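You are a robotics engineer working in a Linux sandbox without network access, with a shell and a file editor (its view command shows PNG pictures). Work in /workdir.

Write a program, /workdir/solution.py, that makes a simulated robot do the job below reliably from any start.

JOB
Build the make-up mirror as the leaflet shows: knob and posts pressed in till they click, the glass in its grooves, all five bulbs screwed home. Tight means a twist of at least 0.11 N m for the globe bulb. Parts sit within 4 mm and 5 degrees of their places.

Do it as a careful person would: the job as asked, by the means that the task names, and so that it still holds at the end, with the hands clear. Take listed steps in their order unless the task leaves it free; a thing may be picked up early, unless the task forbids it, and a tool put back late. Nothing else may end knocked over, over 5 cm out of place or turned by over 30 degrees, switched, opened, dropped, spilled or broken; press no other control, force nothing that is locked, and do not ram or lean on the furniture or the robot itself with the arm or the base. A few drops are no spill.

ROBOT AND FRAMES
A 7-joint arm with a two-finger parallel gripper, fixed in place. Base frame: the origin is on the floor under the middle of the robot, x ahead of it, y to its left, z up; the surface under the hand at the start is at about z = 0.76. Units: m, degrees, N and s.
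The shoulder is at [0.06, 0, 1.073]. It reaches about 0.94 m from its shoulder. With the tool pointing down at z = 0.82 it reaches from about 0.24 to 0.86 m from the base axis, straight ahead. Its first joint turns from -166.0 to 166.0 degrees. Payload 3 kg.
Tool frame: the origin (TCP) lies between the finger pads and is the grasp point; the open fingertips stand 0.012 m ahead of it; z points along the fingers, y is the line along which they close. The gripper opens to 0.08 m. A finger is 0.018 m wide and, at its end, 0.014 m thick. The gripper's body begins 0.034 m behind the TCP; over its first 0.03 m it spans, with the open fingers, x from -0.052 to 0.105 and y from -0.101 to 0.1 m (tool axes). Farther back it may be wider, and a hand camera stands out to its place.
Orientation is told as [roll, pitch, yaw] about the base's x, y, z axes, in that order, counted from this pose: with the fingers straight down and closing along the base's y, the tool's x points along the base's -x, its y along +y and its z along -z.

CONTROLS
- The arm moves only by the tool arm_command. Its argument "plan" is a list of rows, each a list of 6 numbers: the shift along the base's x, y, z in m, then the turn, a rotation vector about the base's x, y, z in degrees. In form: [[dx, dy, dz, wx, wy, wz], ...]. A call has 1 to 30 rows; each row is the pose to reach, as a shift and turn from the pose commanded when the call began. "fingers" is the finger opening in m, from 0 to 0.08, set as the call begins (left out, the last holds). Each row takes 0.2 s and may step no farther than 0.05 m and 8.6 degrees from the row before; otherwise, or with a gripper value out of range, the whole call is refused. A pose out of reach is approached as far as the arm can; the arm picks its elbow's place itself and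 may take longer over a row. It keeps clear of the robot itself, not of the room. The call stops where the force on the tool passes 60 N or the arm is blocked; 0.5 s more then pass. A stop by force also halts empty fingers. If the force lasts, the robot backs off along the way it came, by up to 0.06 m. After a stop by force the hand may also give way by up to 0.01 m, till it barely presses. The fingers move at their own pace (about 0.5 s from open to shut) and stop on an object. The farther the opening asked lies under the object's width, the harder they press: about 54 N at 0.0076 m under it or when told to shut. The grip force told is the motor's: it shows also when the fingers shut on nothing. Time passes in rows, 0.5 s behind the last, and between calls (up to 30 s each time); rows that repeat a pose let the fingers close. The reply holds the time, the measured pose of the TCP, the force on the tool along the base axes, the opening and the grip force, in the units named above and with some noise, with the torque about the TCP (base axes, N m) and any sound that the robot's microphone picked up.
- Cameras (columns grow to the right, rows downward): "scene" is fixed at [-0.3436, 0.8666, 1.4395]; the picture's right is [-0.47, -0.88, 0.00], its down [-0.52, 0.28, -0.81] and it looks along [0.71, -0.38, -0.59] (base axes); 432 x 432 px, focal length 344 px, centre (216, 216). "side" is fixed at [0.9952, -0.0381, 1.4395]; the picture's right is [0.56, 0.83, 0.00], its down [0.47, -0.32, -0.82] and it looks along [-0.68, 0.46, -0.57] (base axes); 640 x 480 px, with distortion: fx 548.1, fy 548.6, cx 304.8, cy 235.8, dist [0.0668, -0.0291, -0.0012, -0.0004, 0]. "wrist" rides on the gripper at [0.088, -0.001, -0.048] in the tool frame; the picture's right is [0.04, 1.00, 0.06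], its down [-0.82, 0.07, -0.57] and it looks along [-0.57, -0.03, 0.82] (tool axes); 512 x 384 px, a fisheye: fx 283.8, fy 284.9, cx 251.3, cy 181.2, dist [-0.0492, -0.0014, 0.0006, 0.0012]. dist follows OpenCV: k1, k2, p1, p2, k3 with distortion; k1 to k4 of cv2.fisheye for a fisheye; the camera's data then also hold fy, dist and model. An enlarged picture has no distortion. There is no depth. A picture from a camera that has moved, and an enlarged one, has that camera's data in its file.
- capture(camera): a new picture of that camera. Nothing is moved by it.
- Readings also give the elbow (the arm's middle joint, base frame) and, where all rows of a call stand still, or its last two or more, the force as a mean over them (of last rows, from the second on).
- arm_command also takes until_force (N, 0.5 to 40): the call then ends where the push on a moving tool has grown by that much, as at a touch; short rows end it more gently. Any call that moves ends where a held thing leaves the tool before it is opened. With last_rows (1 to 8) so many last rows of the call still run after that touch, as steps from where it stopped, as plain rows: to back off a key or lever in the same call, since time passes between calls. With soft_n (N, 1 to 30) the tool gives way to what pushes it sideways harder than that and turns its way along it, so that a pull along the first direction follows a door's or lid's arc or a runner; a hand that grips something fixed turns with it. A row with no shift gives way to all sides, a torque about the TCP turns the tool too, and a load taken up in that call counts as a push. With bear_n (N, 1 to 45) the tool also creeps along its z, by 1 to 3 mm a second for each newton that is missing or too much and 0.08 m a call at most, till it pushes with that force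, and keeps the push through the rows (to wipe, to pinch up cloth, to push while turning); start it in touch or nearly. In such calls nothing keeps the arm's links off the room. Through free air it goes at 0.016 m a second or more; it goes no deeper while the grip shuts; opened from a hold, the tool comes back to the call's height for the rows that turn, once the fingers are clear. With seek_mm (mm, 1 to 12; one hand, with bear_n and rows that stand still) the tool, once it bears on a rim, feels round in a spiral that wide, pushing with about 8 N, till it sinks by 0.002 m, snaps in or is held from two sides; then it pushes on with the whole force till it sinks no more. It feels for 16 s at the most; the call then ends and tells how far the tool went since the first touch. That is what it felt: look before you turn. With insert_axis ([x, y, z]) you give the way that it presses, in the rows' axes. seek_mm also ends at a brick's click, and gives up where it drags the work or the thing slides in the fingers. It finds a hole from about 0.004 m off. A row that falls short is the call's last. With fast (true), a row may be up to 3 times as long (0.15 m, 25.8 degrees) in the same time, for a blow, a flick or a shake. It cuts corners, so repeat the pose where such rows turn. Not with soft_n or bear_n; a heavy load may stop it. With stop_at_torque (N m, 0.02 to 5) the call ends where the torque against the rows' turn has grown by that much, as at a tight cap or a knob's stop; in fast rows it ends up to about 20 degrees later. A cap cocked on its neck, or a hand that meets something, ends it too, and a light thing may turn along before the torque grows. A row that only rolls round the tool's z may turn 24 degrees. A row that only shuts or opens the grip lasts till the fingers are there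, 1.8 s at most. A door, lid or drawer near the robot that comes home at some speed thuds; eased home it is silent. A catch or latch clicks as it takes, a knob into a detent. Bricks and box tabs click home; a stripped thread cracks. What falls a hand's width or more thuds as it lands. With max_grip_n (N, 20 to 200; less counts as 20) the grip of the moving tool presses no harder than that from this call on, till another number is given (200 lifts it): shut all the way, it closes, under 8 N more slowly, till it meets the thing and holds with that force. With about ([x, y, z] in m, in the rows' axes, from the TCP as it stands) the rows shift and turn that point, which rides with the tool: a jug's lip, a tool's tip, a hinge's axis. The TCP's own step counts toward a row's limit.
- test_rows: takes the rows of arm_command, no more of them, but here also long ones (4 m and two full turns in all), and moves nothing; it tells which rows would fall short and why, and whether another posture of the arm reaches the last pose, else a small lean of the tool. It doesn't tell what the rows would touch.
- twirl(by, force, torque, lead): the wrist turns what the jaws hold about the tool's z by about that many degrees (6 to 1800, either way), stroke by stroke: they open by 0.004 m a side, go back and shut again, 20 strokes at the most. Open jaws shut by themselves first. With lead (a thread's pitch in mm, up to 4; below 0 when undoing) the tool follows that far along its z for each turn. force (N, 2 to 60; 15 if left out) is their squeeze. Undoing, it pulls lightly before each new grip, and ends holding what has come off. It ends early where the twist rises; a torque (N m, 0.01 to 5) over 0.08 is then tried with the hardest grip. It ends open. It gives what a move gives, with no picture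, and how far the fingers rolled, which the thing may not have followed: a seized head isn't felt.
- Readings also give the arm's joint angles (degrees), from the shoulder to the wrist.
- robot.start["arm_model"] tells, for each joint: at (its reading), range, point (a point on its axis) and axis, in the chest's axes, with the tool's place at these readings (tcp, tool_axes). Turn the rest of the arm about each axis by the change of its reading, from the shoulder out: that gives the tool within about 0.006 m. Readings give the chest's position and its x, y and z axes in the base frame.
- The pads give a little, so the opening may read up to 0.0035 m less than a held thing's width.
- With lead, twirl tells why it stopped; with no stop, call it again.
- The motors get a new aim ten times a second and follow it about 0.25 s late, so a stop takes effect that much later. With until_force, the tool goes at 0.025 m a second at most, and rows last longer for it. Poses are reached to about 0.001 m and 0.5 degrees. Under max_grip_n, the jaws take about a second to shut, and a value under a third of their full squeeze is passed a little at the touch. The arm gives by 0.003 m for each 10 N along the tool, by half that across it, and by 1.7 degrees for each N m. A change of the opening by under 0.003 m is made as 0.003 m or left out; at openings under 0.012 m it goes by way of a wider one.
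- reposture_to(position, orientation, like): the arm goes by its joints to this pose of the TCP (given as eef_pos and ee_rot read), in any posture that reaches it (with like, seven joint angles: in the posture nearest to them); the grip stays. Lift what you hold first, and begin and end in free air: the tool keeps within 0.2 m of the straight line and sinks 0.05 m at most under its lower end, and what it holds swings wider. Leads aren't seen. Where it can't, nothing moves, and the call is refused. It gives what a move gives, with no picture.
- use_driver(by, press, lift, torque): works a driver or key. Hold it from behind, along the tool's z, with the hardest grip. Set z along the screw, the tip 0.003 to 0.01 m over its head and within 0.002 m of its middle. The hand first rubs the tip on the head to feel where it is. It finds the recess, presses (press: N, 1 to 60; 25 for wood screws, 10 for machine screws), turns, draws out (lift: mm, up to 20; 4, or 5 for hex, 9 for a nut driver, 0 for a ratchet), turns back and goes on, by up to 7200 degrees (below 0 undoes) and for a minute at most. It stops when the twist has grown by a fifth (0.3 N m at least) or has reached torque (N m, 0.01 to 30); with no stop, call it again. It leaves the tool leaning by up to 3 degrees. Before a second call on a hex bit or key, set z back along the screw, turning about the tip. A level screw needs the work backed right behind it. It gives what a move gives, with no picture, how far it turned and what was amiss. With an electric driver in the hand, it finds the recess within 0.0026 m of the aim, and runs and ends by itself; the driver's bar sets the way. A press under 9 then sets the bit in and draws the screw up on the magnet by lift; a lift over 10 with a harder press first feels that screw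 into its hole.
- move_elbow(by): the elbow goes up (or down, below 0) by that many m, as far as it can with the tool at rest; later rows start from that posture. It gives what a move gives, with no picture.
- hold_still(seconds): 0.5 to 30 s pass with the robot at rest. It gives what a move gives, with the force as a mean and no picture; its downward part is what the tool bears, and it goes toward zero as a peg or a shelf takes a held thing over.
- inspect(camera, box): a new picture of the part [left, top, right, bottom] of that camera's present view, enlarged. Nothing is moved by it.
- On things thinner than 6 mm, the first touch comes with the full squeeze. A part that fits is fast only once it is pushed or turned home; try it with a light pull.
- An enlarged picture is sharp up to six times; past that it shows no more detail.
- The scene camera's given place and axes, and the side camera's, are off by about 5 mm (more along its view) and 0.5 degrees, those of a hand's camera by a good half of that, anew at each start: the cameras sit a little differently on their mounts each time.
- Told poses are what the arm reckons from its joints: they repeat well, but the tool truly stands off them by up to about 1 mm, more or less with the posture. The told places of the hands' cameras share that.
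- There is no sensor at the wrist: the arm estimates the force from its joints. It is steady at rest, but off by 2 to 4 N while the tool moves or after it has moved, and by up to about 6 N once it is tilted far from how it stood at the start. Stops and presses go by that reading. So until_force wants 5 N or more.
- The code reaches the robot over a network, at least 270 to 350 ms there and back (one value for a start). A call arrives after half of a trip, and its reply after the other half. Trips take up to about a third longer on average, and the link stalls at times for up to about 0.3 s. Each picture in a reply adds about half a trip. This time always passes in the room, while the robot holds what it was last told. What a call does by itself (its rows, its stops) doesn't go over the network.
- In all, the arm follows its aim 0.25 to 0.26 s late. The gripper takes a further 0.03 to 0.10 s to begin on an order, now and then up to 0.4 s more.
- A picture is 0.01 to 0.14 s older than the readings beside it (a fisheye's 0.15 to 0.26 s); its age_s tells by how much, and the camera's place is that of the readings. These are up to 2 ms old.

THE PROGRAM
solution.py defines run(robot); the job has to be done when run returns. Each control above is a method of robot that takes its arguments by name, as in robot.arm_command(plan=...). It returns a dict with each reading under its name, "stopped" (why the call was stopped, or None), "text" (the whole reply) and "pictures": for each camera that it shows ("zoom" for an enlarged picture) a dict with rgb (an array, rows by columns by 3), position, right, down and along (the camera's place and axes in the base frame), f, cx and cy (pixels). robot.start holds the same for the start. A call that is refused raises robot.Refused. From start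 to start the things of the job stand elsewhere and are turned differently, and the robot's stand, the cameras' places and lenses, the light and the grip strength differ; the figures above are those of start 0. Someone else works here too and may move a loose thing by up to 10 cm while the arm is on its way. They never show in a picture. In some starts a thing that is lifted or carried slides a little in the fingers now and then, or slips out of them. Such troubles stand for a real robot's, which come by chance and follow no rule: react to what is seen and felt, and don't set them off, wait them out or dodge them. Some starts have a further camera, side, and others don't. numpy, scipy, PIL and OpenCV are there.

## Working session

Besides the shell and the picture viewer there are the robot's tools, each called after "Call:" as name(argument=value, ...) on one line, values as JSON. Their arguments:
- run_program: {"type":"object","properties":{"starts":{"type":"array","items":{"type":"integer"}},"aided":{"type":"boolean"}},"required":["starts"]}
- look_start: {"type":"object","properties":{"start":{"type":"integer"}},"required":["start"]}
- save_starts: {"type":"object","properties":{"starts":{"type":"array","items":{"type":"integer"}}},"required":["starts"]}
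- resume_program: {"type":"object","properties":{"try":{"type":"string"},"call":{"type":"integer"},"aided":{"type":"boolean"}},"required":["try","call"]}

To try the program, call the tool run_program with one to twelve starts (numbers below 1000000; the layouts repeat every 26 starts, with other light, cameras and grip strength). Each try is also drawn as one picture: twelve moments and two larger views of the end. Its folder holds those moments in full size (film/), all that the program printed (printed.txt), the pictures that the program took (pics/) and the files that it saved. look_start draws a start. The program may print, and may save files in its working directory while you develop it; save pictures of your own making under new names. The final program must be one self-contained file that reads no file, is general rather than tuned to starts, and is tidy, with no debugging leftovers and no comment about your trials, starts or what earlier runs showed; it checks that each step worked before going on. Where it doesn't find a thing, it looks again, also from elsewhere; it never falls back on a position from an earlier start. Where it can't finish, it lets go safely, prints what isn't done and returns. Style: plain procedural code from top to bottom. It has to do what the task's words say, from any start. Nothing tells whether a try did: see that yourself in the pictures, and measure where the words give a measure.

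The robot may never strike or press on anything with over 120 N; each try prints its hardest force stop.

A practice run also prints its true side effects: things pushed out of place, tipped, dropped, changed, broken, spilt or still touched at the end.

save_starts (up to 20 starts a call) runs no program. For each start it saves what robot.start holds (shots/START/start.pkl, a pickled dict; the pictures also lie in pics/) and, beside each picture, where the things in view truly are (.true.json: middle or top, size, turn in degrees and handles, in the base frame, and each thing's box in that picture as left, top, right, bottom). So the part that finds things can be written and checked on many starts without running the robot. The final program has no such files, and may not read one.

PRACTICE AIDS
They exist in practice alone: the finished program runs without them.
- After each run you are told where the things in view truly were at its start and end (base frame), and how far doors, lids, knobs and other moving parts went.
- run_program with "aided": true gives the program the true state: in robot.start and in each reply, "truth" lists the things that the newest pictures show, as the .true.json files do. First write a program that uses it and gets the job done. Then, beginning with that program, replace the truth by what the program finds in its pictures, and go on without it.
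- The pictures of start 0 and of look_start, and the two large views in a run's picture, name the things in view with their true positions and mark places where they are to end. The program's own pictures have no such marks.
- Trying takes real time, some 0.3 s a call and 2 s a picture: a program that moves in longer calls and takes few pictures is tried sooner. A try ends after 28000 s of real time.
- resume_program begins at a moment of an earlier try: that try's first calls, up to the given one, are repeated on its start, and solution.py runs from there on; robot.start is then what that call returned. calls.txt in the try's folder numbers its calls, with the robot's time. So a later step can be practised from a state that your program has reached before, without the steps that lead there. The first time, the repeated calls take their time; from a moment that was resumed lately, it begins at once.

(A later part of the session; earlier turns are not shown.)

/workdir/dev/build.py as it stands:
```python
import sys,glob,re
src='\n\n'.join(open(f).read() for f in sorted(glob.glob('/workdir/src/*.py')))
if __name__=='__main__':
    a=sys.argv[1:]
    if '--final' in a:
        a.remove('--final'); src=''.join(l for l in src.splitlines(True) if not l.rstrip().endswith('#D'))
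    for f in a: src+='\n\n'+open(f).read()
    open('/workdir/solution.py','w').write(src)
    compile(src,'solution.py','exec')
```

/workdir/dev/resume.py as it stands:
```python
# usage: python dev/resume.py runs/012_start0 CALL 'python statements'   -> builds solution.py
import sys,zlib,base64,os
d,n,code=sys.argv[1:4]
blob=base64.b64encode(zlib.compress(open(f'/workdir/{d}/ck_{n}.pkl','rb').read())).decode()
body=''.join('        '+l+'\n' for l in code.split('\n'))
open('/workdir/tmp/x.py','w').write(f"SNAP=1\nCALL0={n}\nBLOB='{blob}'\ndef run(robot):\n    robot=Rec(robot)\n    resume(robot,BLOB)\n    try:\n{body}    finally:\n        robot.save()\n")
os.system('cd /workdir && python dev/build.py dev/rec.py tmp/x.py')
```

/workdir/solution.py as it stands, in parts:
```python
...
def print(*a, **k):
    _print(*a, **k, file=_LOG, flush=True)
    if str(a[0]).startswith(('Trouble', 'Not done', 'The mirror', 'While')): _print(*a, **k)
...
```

```bash
cd /workdir && ls runs | tail -3 && grep -n -i -E "glass|Trouble" runs/059_start73135/dev.txt | cut -c1-170 | head -30; echo ----; grep -n -i -E "glass|Trouble" runs/059_start799517/dev.txt | cut -c1-170 | head -30; grep -c "left the tool" runs/059_*/calls.txt
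```

```text
058_start130001
059_start73135
059_start799517
41:   grasp glass 1.8 (-282.6 -116.4 108.1 | -0.0 -0.0 42.2)
42:   locate glass (-275.2 -110.1 -1.1 | -0.0 -0.0 42.1) change (0.7 -0.3 -0.2 | 0.0 -0.0 -0.1) 0.76 
43:   grasp glass 1.8 (-281.9 -116.2 107.9 | -0.0 -0.0 42.1)
44:   locate glass (-275.1 -110.3 -0.9 | 0.0 -0.0 42.1) change (-0.1 -0.2 0.2 | 0.0 -0.0 0.0) 0.90 
46:== glass held: call 179, t 408, real 612
49:   in hand glass (-1.1 0.2 -0.0 | 0.0 -0.3 0.2) 0.91 
50:   lowered glass (0.5 -0.3 -1.2 | 0.0 -0.4 0.1) [ 0.2 -1.5 -0.1] 
51:   offset glass (1.4 -0.4 1.7 | 0.8 0.0 -0.0) 0.94 
52:== glass fast: call 209, t 460, real 704
----
55:   grasp glass 2.0 (-276.0 -94.8 108.6 | -0.0 -0.0 147.4)
56:   locate glass (-283.9 -90.2 -1.1 | -0.0 -0.0 147.3) change (0.2 0.4 -0.7 | 0.0 -0.0 -0.1) 0.89 
57:   grasp glass 2.0 (-276.3 -95.1 107.9 | -0.0 -0.0 147.3)
58:   locate glass (-283.8 -90.1 -0.8 | -0.0 -0.0 147.3) change (-0.1 -0.2 0.3 | 0.0 -0.0 0.0) 0.87 
60:== glass held: call 229, t 534, real 780
63:   in hand glass (-0.2 1.0 -0.0 | 0.3 -0.3 -0.0) 0.92 
64:   lowered glass (0.9 -0.3 -0.8 | -0.1 -0.3 -0.0) [ 0.8 -0.7  2.2] 
65:   offset glass (1.5 -0.5 1.3 | 0.6 0.2 0.0) 0.87 
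66:== glass fast: call 259, t 580, real 866
110:Trouble: the bulb is not where it was
111:== TROUBLE: call 372, t 920, real 1332
runs/059_start73135/calls.txt:0
runs/059_start799517/calls.txt:0
```

```bash
cd /workdir && cat dev/marg.py | head -60; ls dev tmp | head -120
```

```text
import sys,glob,re
for r in sorted(sum((glob.glob('/workdir/runs/%s_*'%a) for a in sys.argv[1:]),[])):
    try: L=open(r+'/dev.txt').read().splitlines()
    except OSError: continue
    out=[]; last=''
    for l in L:
        m=re.match(r'\s+(locate|in hand|seat:|offset|rail|mirror|clips) ?([a-z]* ?\d?) ?\(.*\) (\d\.\d\d)',l)
        if m and float(m[3])<{'seat:':.62,'rail':.62,'mirror':.45}.get(m[1],.55): out.append('%s %s %s'%(m[1],m[2].strip(),m[3]))
        if m: last=m[2].strip()
        if m and m[1]=='in hand':
            v=[float(x) for x in re.findall(r'-?\d+\.\d',l[l.index('('):l.index(')')])]
            if max(map(abs,v[:3]))>4 or max(map(abs,v[3:5]))>7: out.append('slid %s %s'%(last,v[:5]))
        if m and m[1]=='offset':
            v=[float(x) for x in re.findall(r'-?\d+\.\d',l[l.index('('):l.index(')')])]
            if v[2]>2 or max(map(abs,v[:2]))>2.5: out.append('off %s %s'%(last,v[:3]))
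        if 'on the rim' in l: out.append('rim:'+last)
        if 'felt (' in l and 'felt (0, 0)' not in l: out.append('felt')
        m=re.search(r'share (-?\d\.\d+)',l)
        if m and float(m[1])<.4: out.append('share'+m[1])
        m=re.search(r'grasp (\w+ ?\d?) (\d+\.\d) ',l)
        if m and float(m[2])>18: out.append('cost %s %s'%(m[1],m[2]))
        if 'setting aside' in l: out.append('aside:'+l.split('aside ')[1].split(' (')[0])
        if 'rocking' in l: out.append('rock')
        if 'refused' in l: out.append('refused')
        if l.startswith('Trouble'): out.append('T:'+l[9:40])
        for k,a,b in re.findall(r'([grpbk])(\d\.\d\d) /(\d\.\d\d)',l):
            if float(a)-float(b)<.08 or float(a)<.45: out.append('det %s%s/%s'%(k,a,b))
    print(r.split('/')[-1],'; '.join(out))
dev:
build.py
calls.py
ed.py
eng.py
full.py
joints.py
lib0.py
lint.py
lst.py
m1.py
m2.py
marg.py
mont.py
moved.py
off.py
rec.py
resume.py
slide.py
tail.py
twirls.py

tmp:
a.png
a.txt
b.png
b.txt
cal.pkl
cal0.pkl
cur.py
e.py
e1.py
e1.txt
e2.py
e3.py
e4.py
fall.py
fg.py
fg1.py
fg2.py
fg3.py
fg4.py
g1.py
g2.py
g3.py
g3_0.txt
g3_1.txt
g3s.py
g3t.py
g4.py
glassD.pkl
glassck.pkl
handD.pkl
hd.py
l1.py
m.jpg
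m.png
m2.jpg
m3.jpg
m4.jpg
m5.jpg
mr.py
mr0.txt
mr1.txt
o0
o1
o1.txt
o2.txt
o3.txt
o4.txt
p1.py
p2.py
p3.py
p4.py
p5.py
p6.py
ref.png
ro.py
rp.pkl
rp.py
rp2.py
sp.py
st_0.pkl
st_1.pkl
st_10.pkl
st_11.pkl
st_13.pkl
st_17.pkl
st_18.pkl
st_2.pkl
st_3.pkl
st_4.pkl
st_5.pkl
st_7.pkl
t1.py
t2.py
t20.py
t21.py
t22.py
t23.py
t24.py
t25.py
t26.py
t27.py
t28.py
t29.py
t3.py
t30.py
t31.py
t32.py
t33.py
t34.py
t35.py
t4.py
t40.py
t41.py
t42.py
t5.py
t50.py
t51.py
```

```bash
cd /workdir && sed -n 170,190p runs/052_start73135/calls.txt | cut -c1-150; echo ...; sed -n 170,184p runs/059_start73135/calls.txt | cut -c1-150; ls runs/059_start73135 | grep ck_; for r in 053_start799517 054_start796838 057_start49666; do echo == $r; grep -v "^BLOB" runs/$r/solution.py | tail -14 | cut -c1-200; head -3 runs/$r/calls.txt | cut -c1-200; done
```

```text
170 388.5 s reposture_to
171 389.6 s arm_command
172 389.9 s inspect
173 390.5 s inspect
174 391.0 s inspect
175 393.5 s arm_command
176 398.4 s arm_command
177 403.3 s arm_command
178 404.6 s arm_command
179 406.1 s reposture_to
180 407.8 s reposture_to
181 408.1 s inspect
182 410.8 s arm_command
183 413.2 s arm_command
184 414.4 s arm_command
185 419.0 s arm_command
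186 420.1 s arm_command
187 421.9 s hold_still
188 423.2 s arm_command
189 426.1 s arm_command
190 427.5 s arm_command
...
170 390.7 s inspect
171 391.3 s inspect
172 391.9 s inspect
173 394.5 s arm_command
174 397.0 s arm_command
175 397.4 s inspect
176 400.1 s arm_command
177 402.4 s arm_command
178 403.7 s arm_command
179 408.2 s arm_command
180 411.5 s arm_command
181 416.4 s arm_command
182 418.5 s arm_command
183 418.9 s inspect
184 419.5 s inspect
ck_108.pkl
ck_129.pkl
ck_143.pkl
ck_164.pkl
ck_179.pkl
ck_209.pkl
ck_226.pkl
ck_251.pkl
ck_264.pkl
ck_288.pkl
ck_321.pkl
ck_336.pkl
ck_361.pkl
ck_393.pkl
ck_411.pkl
ck_437.pkl
ck_469.pkl
ck_487.pkl
ck_509.pkl
ck_541.pkl
ck_556.pkl
ck_579.pkl
ck_611.pkl
ck_618.pkl
ck_68.pkl
ck_81.pkl
ck_95.pkl
== 053_start799517
CALL0=288
def run(robot):
    robot=Rec(robot)
    resume(robot,BLOB)
    try:
        globals()['FILM']=1
        KIT['troubles']=0
        get_clear()
        raise_glass()
        print(truth_now('glass'))
        set_aside('glass')
        print(truth_now('glass'))
    finally:
        robot.save()
1 0.2 s capture
2 0.6 s capture
3 1.1 s capture
== 054_start796838
        print('AFTER',truth_now('glass'))


SNAP=1
CALL0=399
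def run(robot):
    robot=Rec(robot)
    resume(robot,BLOB)
    try:
        KIT['troubles']=1; KIT['surveyed']=True
        until(4)
        print(truth_now('glass'))
    finally:
        robot.save()
1 0.2 s capture
2 0.7 s capture
3 1.1 s capture
== 057_start49666


SNAP=1
CALL0=236
def run(robot):
    robot=Rec(robot)
    resume(robot,BLOB)
    try:
        globals()['FILM']=1
        try: stand_glass_up()
        except (LookupError,RuntimeError) as e: print(e)
        print(truth_now('glass'))
    finally:
        robot.save()
1 0.2 s capture
2 0.8 s capture
3 1.4 s capture
```

```bash
cd /workdir && cat src/b_arm.py
```

```text
# ------------------------------------------------------------------ arm

def note(reply, aim=None):
    """Keeps a reply's readings. Tells whether the call ran to its end."""
    roll, pitch, yaw = reply['ee_rot']
    pose = np.array(reply['eef_pos']), tool_axes(yaw, pitch, roll)
    whole = not reply['stopped'] and 'out of reach' not in reply['text']
    ARM.update(pose=pose, aim=pose, width=reply['width'], force=np.array(reply['ft_force']),
               joints=np.array(reply['joint angles']), stopped=reply['stopped'])
    ARM['heard'] += str(reply.get('heard', ''))
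    if aim is not None and whole:
        error = pose[0] - aim[0]
        skew = turn_of(pose[1] @ aim[1].T)
        loaded = length(ARM['force']) > 8
        share = 0.0 if loaded else 0.3 if length(error) < 1.5 * MM and length(skew) < 1 else 1.0
        ARM['aim'] = aim[0] + share * error, turn(share * skew) @ aim[1]
    return whole


def as_rows(poses):
    position, axes = ARM['aim']
    return [np.r_[p - position, turn_of(r @ axes.T)].tolist() for p, r in poses]


def follow(poses, **options):
    """Moves through poses. Tells whether the arm got to the last one."""
    for first in range(0, len(poses), 20):
        part = poses[first:first + 20]
        if not note(ARM['robot'].arm_command(plan=as_rows(part), **options), part[-1]):
            return False
    return True


def set_fingers(width, squeeze=200):
    follow([ARM['aim']], fingers=float(width), max_grip_n=squeeze)


def linkage(angles):
    """The joints' points and axes and the tool's pose, for rows of joint angles."""
    model = ARM['model']
    axes, shift = np.tile(LEVEL, (len(angles), 1, 1)), np.tile(ARM['chest'], (len(angles), 1))
    points, spins = [], []
    for joint in range(7):
        points.append(axes @ model['point'][joint] + shift)
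        spins.append(axes @ model['axis'][joint])
        change = angles[:, joint, None] - model['at'][joint]
        step = Rotation.from_rotvec(spins[-1] * change, degrees=True).as_matrix()
        axes, shift = step @ axes, np.einsum('nij,nj->ni', step, shift - points[-1]) + points[-1]
    return (np.stack(points, 1), np.stack(spins, 1),
            axes @ model['tcp'] + shift, axes @ model['tool_axes'].T)


def postures(poses):
    """Elbow-up joint angles for tool poses, and the degrees left to the nearest limit."""
    positions, axes = (np.array(part) for part in zip(*poses))
    angles = np.tile([0.0, 15, 0, 115, 0, 50, 0], (len(poses), 1))
    angles[:, 0] = heading(positions - ARM['shoulder'])
    upright = axes @ TOOL_DOWN
    yaw = np.degrees(np.arctan2(upright[:, 1, 0] - upright[:, 0, 1],
                                upright[:, 0, 0] + upright[:, 1, 1]))
    angles[:, 6] = wrapped(angles[:, 0] - yaw, -225)
    for _ in range(25):
        points, spins, tcp, tool = linkage(angles)
        error = np.hstack([positions - tcp, 0.3 * np.radians(turn_of(axes @ tool.swapaxes(1, 2)))])
        effect = np.concatenate([np.cross(spins, tcp[:, None] - points), 0.3 * spins], axis=2)
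        damped = effect.swapaxes(1, 2) @ effect + 2e-4 * np.eye(6)
        change = np.degrees(effect @ np.linalg.solve(damped, error[..., None]))[..., 0]
        angles += change / np.maximum(1, np.abs(change).max(1, keepdims=True) / 15)
    low, high = ARM['model']['range'].T.copy()
    low[3] = 34  # the elbow is straight a little below this
    slack = np.minimum(angles - low, high - angles).min(1)
    return angles, np.where(np.abs(error).max(1) < MM, slack, -99)


def path(start, end, step=0.04, eased=True):
    """Poses along a straight line, rolling the way round that the last joint allows."""
    angles = postures([start, end])[0]
    if start is ARM['aim']:
        angles[0] = ARM['joints']
    sweep = wrapped(heading(end[0] - ARM['shoulder']) - heading(start[0] - ARM['shoulder']))
    lean = swing(start[1][:, 2], end[1][:, 2])
    roll = turn_of((turn(lean) @ start[1]).T @ end[1])[2]
    roll = wrapped(roll, angles[1, 6] - angles[0, 6] - sweep - 180)
    rows = max(length(end[0] - start[0]) / step, np.hypot(length(lean), roll) / 8)
    count = max(1, int(np.ceil(rows * (1.5 if eased else 1))))
    shares = np.arange(1, count + 1) / count
    if eased:
        shares = shares ** 2 * (3 - 2 * shares)
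    return [(start[0] + s * (end[0] - start[0]), turn(s * lean) @ start[1] @ turn(s * roll * EZ))
            for s in shares]


def raise_elbow():
    """Brings the arm back to the elbow-up posture as far as it follows, in steps that are short
    enough to leave the tool at rest."""
    aim, before = ARM['aim'], np.inf
    wanted = postures([aim])[0][0]
    angles = Rotation.from_matrix(aim[1] @ TOOL_DOWN).as_euler('xyz', degrees=True)
    while 7 < (left := np.abs(wanted - ARM['joints']).max()) < before - 3:
        like, before = ARM['joints'] + (wanted - ARM['joints']) / round(left / 14), left
        try:
            note(ARM['robot'].reposture_to(position=aim[0].tolist(), orientation=angles.tolist(),
                                           like=like.tolist()), aim)
        except ARM['robot'].Refused:
            print('   reposture refused', ARM['joints'], wanted)  #D
            return


def glide(pose, step=0.04):
    return follow(path(ARM['aim'], pose, step))


def creep(pose, step=0.004, force=6):
    """Goes slowly toward a pose. Tells whether it got there without touching anything."""
    return follow(path(ARM['aim'], pose, step, eased=False), until_force=force)


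def edge_in(pose):
    """Creeps to a pose, and tries once more after a touch, as the force reading is noisy.
    Tells whether it got there."""
    return any(creep(pose) or length(ARM['pose'][0] - pose[0]) < 2 * MM for _ in range(2))


def within_reach(pose):
    """The pose, drawn in or out and turned about the vertical as far as the arm needs it."""
    outward = unit((pose[0] - ARM['shoulder']) * [1, 1, 0])
    changes = grid(np.arange(-15, 8) * 0.02, [0, -25, 25, -50, 50]).reshape(-1, 2)
    changes = changes[np.argsort(np.abs(changes) @ [1, 0.001])]
    poses = [(pose[0] + shift * outward, turn(yaw * EZ) @ pose[1]) for shift, yaw in changes]
    return poses[np.argmax(np.minimum(postures(poses)[1], 12))]
```

```bash
cd /workdir && python dev/resume.py runs/059_start73135 179 "note(robot.start); KIT['troubles']=1; globals()['CALL0']=186
until(4)" && grep -v "^BLOB" solution.py | tail -9 | cut -c1-120; cat runs/052_start73135/printed.txt | cut -c1-150 | tail -12
```

```text
CALL0=179
def run(robot):
    robot=Rec(robot)
    resume(robot,BLOB)
    try:
        note(robot.start); KIT['troubles']=1; globals()['CALL0']=186
        until(4)
    finally:
        robot.save()
Trouble: the glass has slipped out of the fingers
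Trouble: not to be seen: glass
Trouble: no glass is to be seen
Trouble: no glass is to be seen
Trouble: no glass is to be seen
Trouble: no glass is to be seen
Trouble: no glass is to be seen
Trouble: no glass is to be seen
Not done: glass, rail, bulb 1, bulb 2, bulb 3, bulb 4, bulb 5
```

Call:
resume_program(try="052_start73135", call=186)

```text
start 73135: the program ran to its end; ended at 1435 s after 473 calls; force stops 0; side effects: none; picture: runs/060_start73135/film.png
truly, at the start (base frame, m): mirror base middle [0.232, 0.614, 0.782], turned -41.0 degrees; mirror glass middle [-0.051, 0.713, 0.823], turned -179.0 degrees; bulb rail middle [0.332, 0.335, 0.78], turned -41.0 degrees; dimmer knob middle [0.176, 0.511, 0.771], turned 96.0 degrees; grooved post middle [0.119, 0.755, 0.84], turned 139.0 degrees; grooved post middle [0.386, 0.523, 0.84], turned -41.0 degrees; globe bulb middle [0.44, 0.216, 0.77], turned -112.0 degrees; globe bulb middle [0.414, 0.346, 0.776], turned -82.0 degrees; globe bulb middle [0.087, 0.551, 0.776], turned -43.0 degrees; globe bulb middle [0.479, 0.437, 0.781], turned 146.0 degrees; globe bulb middle [0.439, 0.603, 0.772], turned 157.0 degrees; face wash tube cap middle [0.594, 0.338, 0.788], turned 137.0 degrees; teal work board middle [0.2, 0.577, 0.771], turned -41.0 degrees; face wash tube middle [0.648, 0.397, 0.772], turned 137.0 degrees
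truly, at the end (base frame, m): mirror base middle [0.229, 0.613, 0.782], turned -41.0 degrees; mirror glass middle [0.077, 0.738, 0.781], turned -75.0 degrees; bulb rail middle [0.332, 0.335, 0.78], turned -41.0 degrees; dimmer knob middle [0.209, 0.589, 0.8], turned 129.0 degrees; grooved post middle [0.174, 0.688, 0.848], turned 140.0 degrees; grooved post middle [0.312, 0.569, 0.848], turned -41.0 degrees; globe bulb middle [0.44, 0.216, 0.77], turned -112.0 degrees; globe bulb middle [0.414, 0.345, 0.776], turned -81.0 degrees; globe bulb middle [0.087, 0.55, 0.776], turned -33.0 degrees; globe bulb middle [0.479, 0.437, 0.781], turned 144.0 degrees; globe bulb middle [0.439, 0.603, 0.772], turned 157.0 degrees; face wash tube cap middle [0.594, 0.338, 0.788], turned 137.0 degrees; face wash tube middle [0.648, 0.397, 0.772], turned 137.0 degrees
truly, parts that move: upper vanity chest drawer slides from 0 (shut) to 150 (open) mm: 0 at the start, 0 to 0 on the way, 0 at the end; lower vanity chest drawer slides from 0 (shut) to 150 (open) mm: 0 at the start, 0 to 0 on the way, 0 at the end
2 | -58.0 58.9 127.9)0.71', '(474.3 146.9 -1.2 | -1.4 -82.9 -90.1)0.35', '(473.3 147.2 1.8 | 2.8 97.2 84.9)0.34']
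== survey: call 398, t 857, real 1097
   raising (-234.0 0.7 10.5 | -58.0 58.9 127.9) 24.0 [  0.   0. 180.] skew 78.0 cost 19.1
   locate glass (-233.6 -47.9 11.9 | -58.5 59.3 128.0) change (-0.6 1.4 -0.2 | 0.6 0.1 0.0) 0.94 
   raising (-234.0 0.1 11.9 | -58.4 59.4 127.9) 24.0 [  0.   0. 180.] skew 78.0 cost 19.2
== over glass: call 415, t 932, real 1154
   pinch 35.8 [ 2.1 -0.3  4.4] None
   pinch 20.2 [-0.2 -1.6  0.6] None
   pinch 0.0 [-1.1 -1.6  0.7] None
   pinch 0.0 [-0.9 -1.3  0.2] None
Trouble: the glass did not come up
== TROUBLE: call 428, t 958, real 1180
   mirror (-0.1 -0.3 0.0 | -0.0 0.0 0.0) 0.58
g0.29 r0.65 /0.52 b0.80 b0.80 b0.76 b0.75 b0.66 /0.35    fallen glass ['(472.2 148.1 6.9 | 2.8 94.6 81.3)0.37', '(-400.5 139.2 57.2 | 0.5 24.9 89.4)0.36', '(474.0 147.0 -0.4 | -1.0 -82.7 -89.9)0.33']
Trouble: not to be seen: glass
== TROUBLE: call 480, t 1040, real 1504
   mirror (-0.0 0.0 0.0 | -0.0 -0.0 -0.0) 0.57
g0.29 r0.67 /0.56 b0.83 b0.79 b0.78 b0.73 b0.69 /0.37    fallen glass ['(472.7 146.8 1.8 | 3.7 96.9 84.7)0.38', '(473.9 146.6 -3.5 | 0.7 94.0 89.3)0.31', '(474.2 143.0 -0.8 | 0.6 -83.2 -90.0)0.31']
== survey: call 530, t 1147, real 1838
Trouble: no glass is to be seen
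== TROUBLE: call 530, t 1147, real 1849
   mirror (-0.1 0.1 0.0 | -0.0 0.0 -0.0) 0.57
g0.29 r0.65 /0.54 b0.83 b0.77 b0.75 b0.74 b0.65 /0.39    fallen glass ['(-190.4 38.5 18.2 | -61.7 55.7 130.9)0.67', '(472.6 147.2 2.9 | 3.5 96.6 83.2)0.37', '(474.1 146.6 -0.8 | -2.2 -82.9 -90.0)0.34']
== survey: call 580, t 1256, real 2193
   raising (-230.3 -5.8 10.9 | -61.7 55.7 130.9) 0.0 [  0.   0. 180.] skew 78.0 cost 17.3
   locate glass (-229.5 -54.0 11.0 | -62.0 55.7 131.4) change (-0.4 0.0 0.1 | 0.2 0.0 0.4) 0.93 
   raising (-230.0 -6.0 11.0 | -61.9 55.8 131.3) 0.0 [  0.   0. 180.] skew 78.0 cost 17.4
== over glass: call 595, t 1324, real 2245
   pinch 37.1 [ 1.4 -1.4  4.4] None
   pinch 21.1 [ 4.1 -0.2  1.3] None
   pinch 8.2 [3.1 0.  3.3] None
   pinch 6.1 [ 2.1 -0.4  1.1] None
Trouble: the glass did not come up
== TROUBLE: call 608, t 1351, real 2278
   mirror (-0.9 -1.5 0.0 | -0.0 0.0 0.2) 0.57
g0.29 r0.66 /0.54 b0.79 b0.78 b0.78 b0.74 b0.65 /0.35    fallen glass ['(474.6 147.8 4.1 | 3.2 96.5 82.3)0.36', '(-398.7 149.4 57.3 | -4.5 25.7 92.7)0.35', '(475.7 146.9 -0.7 | -1.5 -82.6 -90.0)0.35']
Trouble: not to be seen: glass
== TROUBLE: call 659, t 1434, real 2605
```

```bash
cd /workdir; cut -c1-230 runs/060_start73135/printed.txt | head -50; ls runs/060_start73135
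```

```text
resumed; pose off [-0.8 -0.2 -1.1]
   mirror (0.0 -0.6 0.0 | -0.0 0.0 0.1) 0.60
g0.29 r0.64 /0.52 b0.80 b0.78 b0.76 b0.73 b0.66 /0.37    fallen glass ['(-283.3 -11.1 16.4 | -21.5 -76.9 -103.1)0.72', '(473.0 147.9 4.8 | 3.1 96.1 81.8)0.38', '(-399.2 144.5 57.6 | -3.6 25.2 92.4)0.38']
== survey: call 238, t 502, real 321
   raising (-226.4 -27.1 5.8 | -21.5 -76.9 -103.1) 24.0 [  0.   0. 180.] skew 78.0 cost 17.3
   locate glass (-226.2 -75.0 5.2 | -21.3 -76.6 -103.2) change (0.2 -0.6 0.0 | -0.4 0.1 -0.2) 0.92 
   raising (-226.6 -27.3 5.2 | -21.3 -76.6 -103.3) 0.0 [ 23.49  -0.   178.46] skew 75.0 cost 16.9
== over glass: call 249, t 556, real 361
   pinch 29.4 [-2.1  1.5  5.8] None
   pinch 22.9 [-3.4  3.8  1.8] None
   pinch 15.5 [ 0.  -0.4  1.6] None
   pinch 11.8 [-1.6 -0.1  1. ] None
   setting aside glass (-226.1 -75.6 13.2 | -0.0 -0.1 -103.4) to (-273.8 -85.8 0.0 | -0.0 0.0 0.0)
Trouble: the arm did not get there (stopped in row 14: the held thing left the tool; the commanded pose is now the measured one)
== TROUBLE: call 264, t 594, real 421
   mirror (0.4 -0.1 0.0 | -0.0 0.0 -0.1) 0.58
g0.27 r0.66 /0.55 b0.80 b0.80 b0.76 b0.75 b0.67 /0.38    fallen glass ['(-191.7 44.4 18.0 | -56.2 60.7 126.4)0.70', '(-191.6 44.9 13.5 | 62.4 -68.4 -41.2)0.41', '(473.3 146.7 0.1 | 2.2 97.0 87.2)0.36']
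== survey: call 315, t 671, real 720
   raising (-235.3 3.9 10.4 | -56.2 60.7 126.4) 24.0 [  0.   0. 180.] skew 75.0 cost 19.1
   locate glass (-235.2 -44.7 11.2 | -56.6 60.8 126.3) change (-0.3 0.8 -0.3 | 0.4 0.0 -0.3) 0.88 
   raising (-235.5 3.5 11.2 | -56.4 60.9 126.1) 24.0 [  0.   0. 180.] skew 78.0 cost 19.2
== over glass: call 333, t 747, real 773
   pinch 37.0 [ 1.8 -0.5  5.2] None
   pinch 21.0 [-1.2 -2.1  1.6] None
   pinch 0.0 [-2.1 -1.7  1. ] None
   pinch 0.0 [-1.8 -1.8  1.5] None
Trouble: the glass did not come up
== TROUBLE: call 346, t 775, real 798
   mirror (-0.0 -0.2 0.0 | -0.0 0.0 0.1) 0.57
g0.30 r0.65 /0.54 b0.82 b0.78 b0.78 b0.73 b0.66 /0.37    fallen glass ['(-191.6 42.4 18.2 | -58.0 58.9 127.9)0.71', '(474.3 146.9 -1.2 | -1.4 -82.9 -90.1)0.35', '(473.3 147.2 1.8 | 2.8 97.2 84.9)0.34']
== survey: call 398, t 857, real 1097
   raising (-234.0 0.7 10.5 | -58.0 58.9 127.9) 24.0 [  0.   0. 180.] skew 78.0 cost 19.1
   locate glass (-233.6 -47.9 11.9 | -58.5 59.3 128.0) change (-0.6 1.4 -0.2 | 0.6 0.1 0.0) 0.94 
   raising (-234.0 0.1 11.9 | -58.4 59.4 127.9) 24.0 [  0.   0. 180.] skew 78.0 cost 19.2
== over glass: call 415, t 932, real 1154
   pinch 35.8 [ 2.1 -0.3  4.4] None
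   pinch 20.2 [-0.2 -1.6  0.6] None
   pinch 0.0 [-1.1 -1.6  0.7] None
   pinch 0.0 [-0.9 -1.3  0.2] None
Trouble: the glass did not come up
== TROUBLE: call 428, t 958, real 1180
   mirror (-0.1 -0.3 0.0 | -0.0 0.0 0.0) 0.58
g0.29 r0.65 /0.52 b0.80 b0.80 b0.76 b0.75 b0.66 /0.35    fallen glass ['(472.2 148.1 6.9 | 2.8 94.6 81.3)0.37', '(-400.5 139.2 57.2 | 0.5 24.9 89.4)0.36', '(474.0 147.0 -0.4 | -1.0 -82.7 -89.9)0.33']
Trouble: not to be seen: glass
== TROUBLE: call 480, t 1040, real 1504
   mirror (-0.0 0.0 0.0 | -0.0 -0.0 -0.0) 0.57
g0.29 r0.67 /0.56 b0.83 b0.79 b0.78 b0.73 b0.69 /0.37    fallen glass ['(472.7 146.8 1.8 | 3.7 96.9 84.7)0.38', '(473.9 146.6 -3.5 | 0.7 94.0 89.3)0.31', '(474.2 143.0 -0.8 | 0.6 -83.2 -90.0)0.31']
== survey: call 530, t 1147, real 1838
Trouble: no glass is to be seen
== TROUBLE: call 530, t 1147, real 1849
calls.txt
ck_238.pkl
ck_249.pkl
ck_264.pkl
ck_315.pkl
ck_333.pkl
ck_346.pkl
ck_398.pkl
ck_415.pkl
ck_428.pkl
ck_480.pkl
ck_530.pkl
ck_580.pkl
ck_595.pkl
ck_608.pkl
ck_659.pkl
f001_glass_89.jpg
f002_glass_89.jpg
f003_glass_90.jpg
f004_glass_90.jpg
f005_glass_92.jpg
f006_glass_92.jpg
f007_glass_91.jpg
f008_glass_91.jpg
film
film.png
log.pkl
pics
printed.txt
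solution.py
```

View /workdir/runs/060_start73135/film.png

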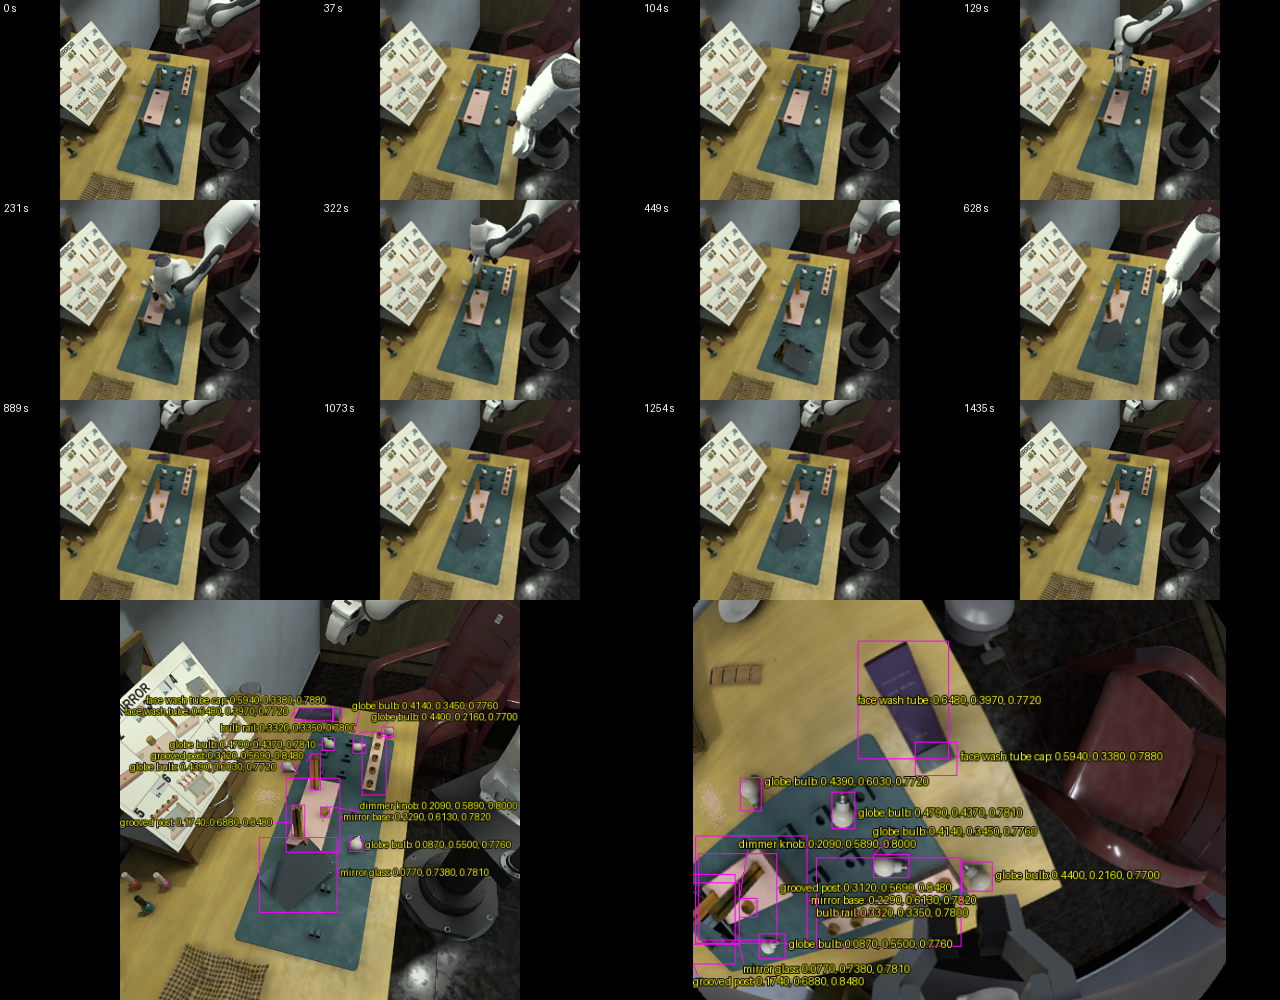

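```bash
cd /workdir; python dev/build.py --final && python dev/lint.py && cp solution.py bak/final_14a.py && python -c "
import random,os
used={int(d.split('start')[1]) for d in os.listdir('runs')}
L=[257009, 18706, 183679, 894643, 407836, 150038, 413003, 500945, 105654, 640011]
print([(n,n%26,n in used) for n in L])"
```

```text
unused globals ['run']
unused in board_edges {'eye'}
unused in clips_edges {'eye'}
no doc (>4 lines): line ring grasp_for
lines 2167 long 0 prints 3 4 blank False
[(257009, 25, False), (18706, 12, False), (183679, 15, False), (894643, 9, False), (407836, 0, False), (150038, 18, False), (413003, 19, False), (500945, 3, False), (105654, 16, False), (640011, 21, False)]
```

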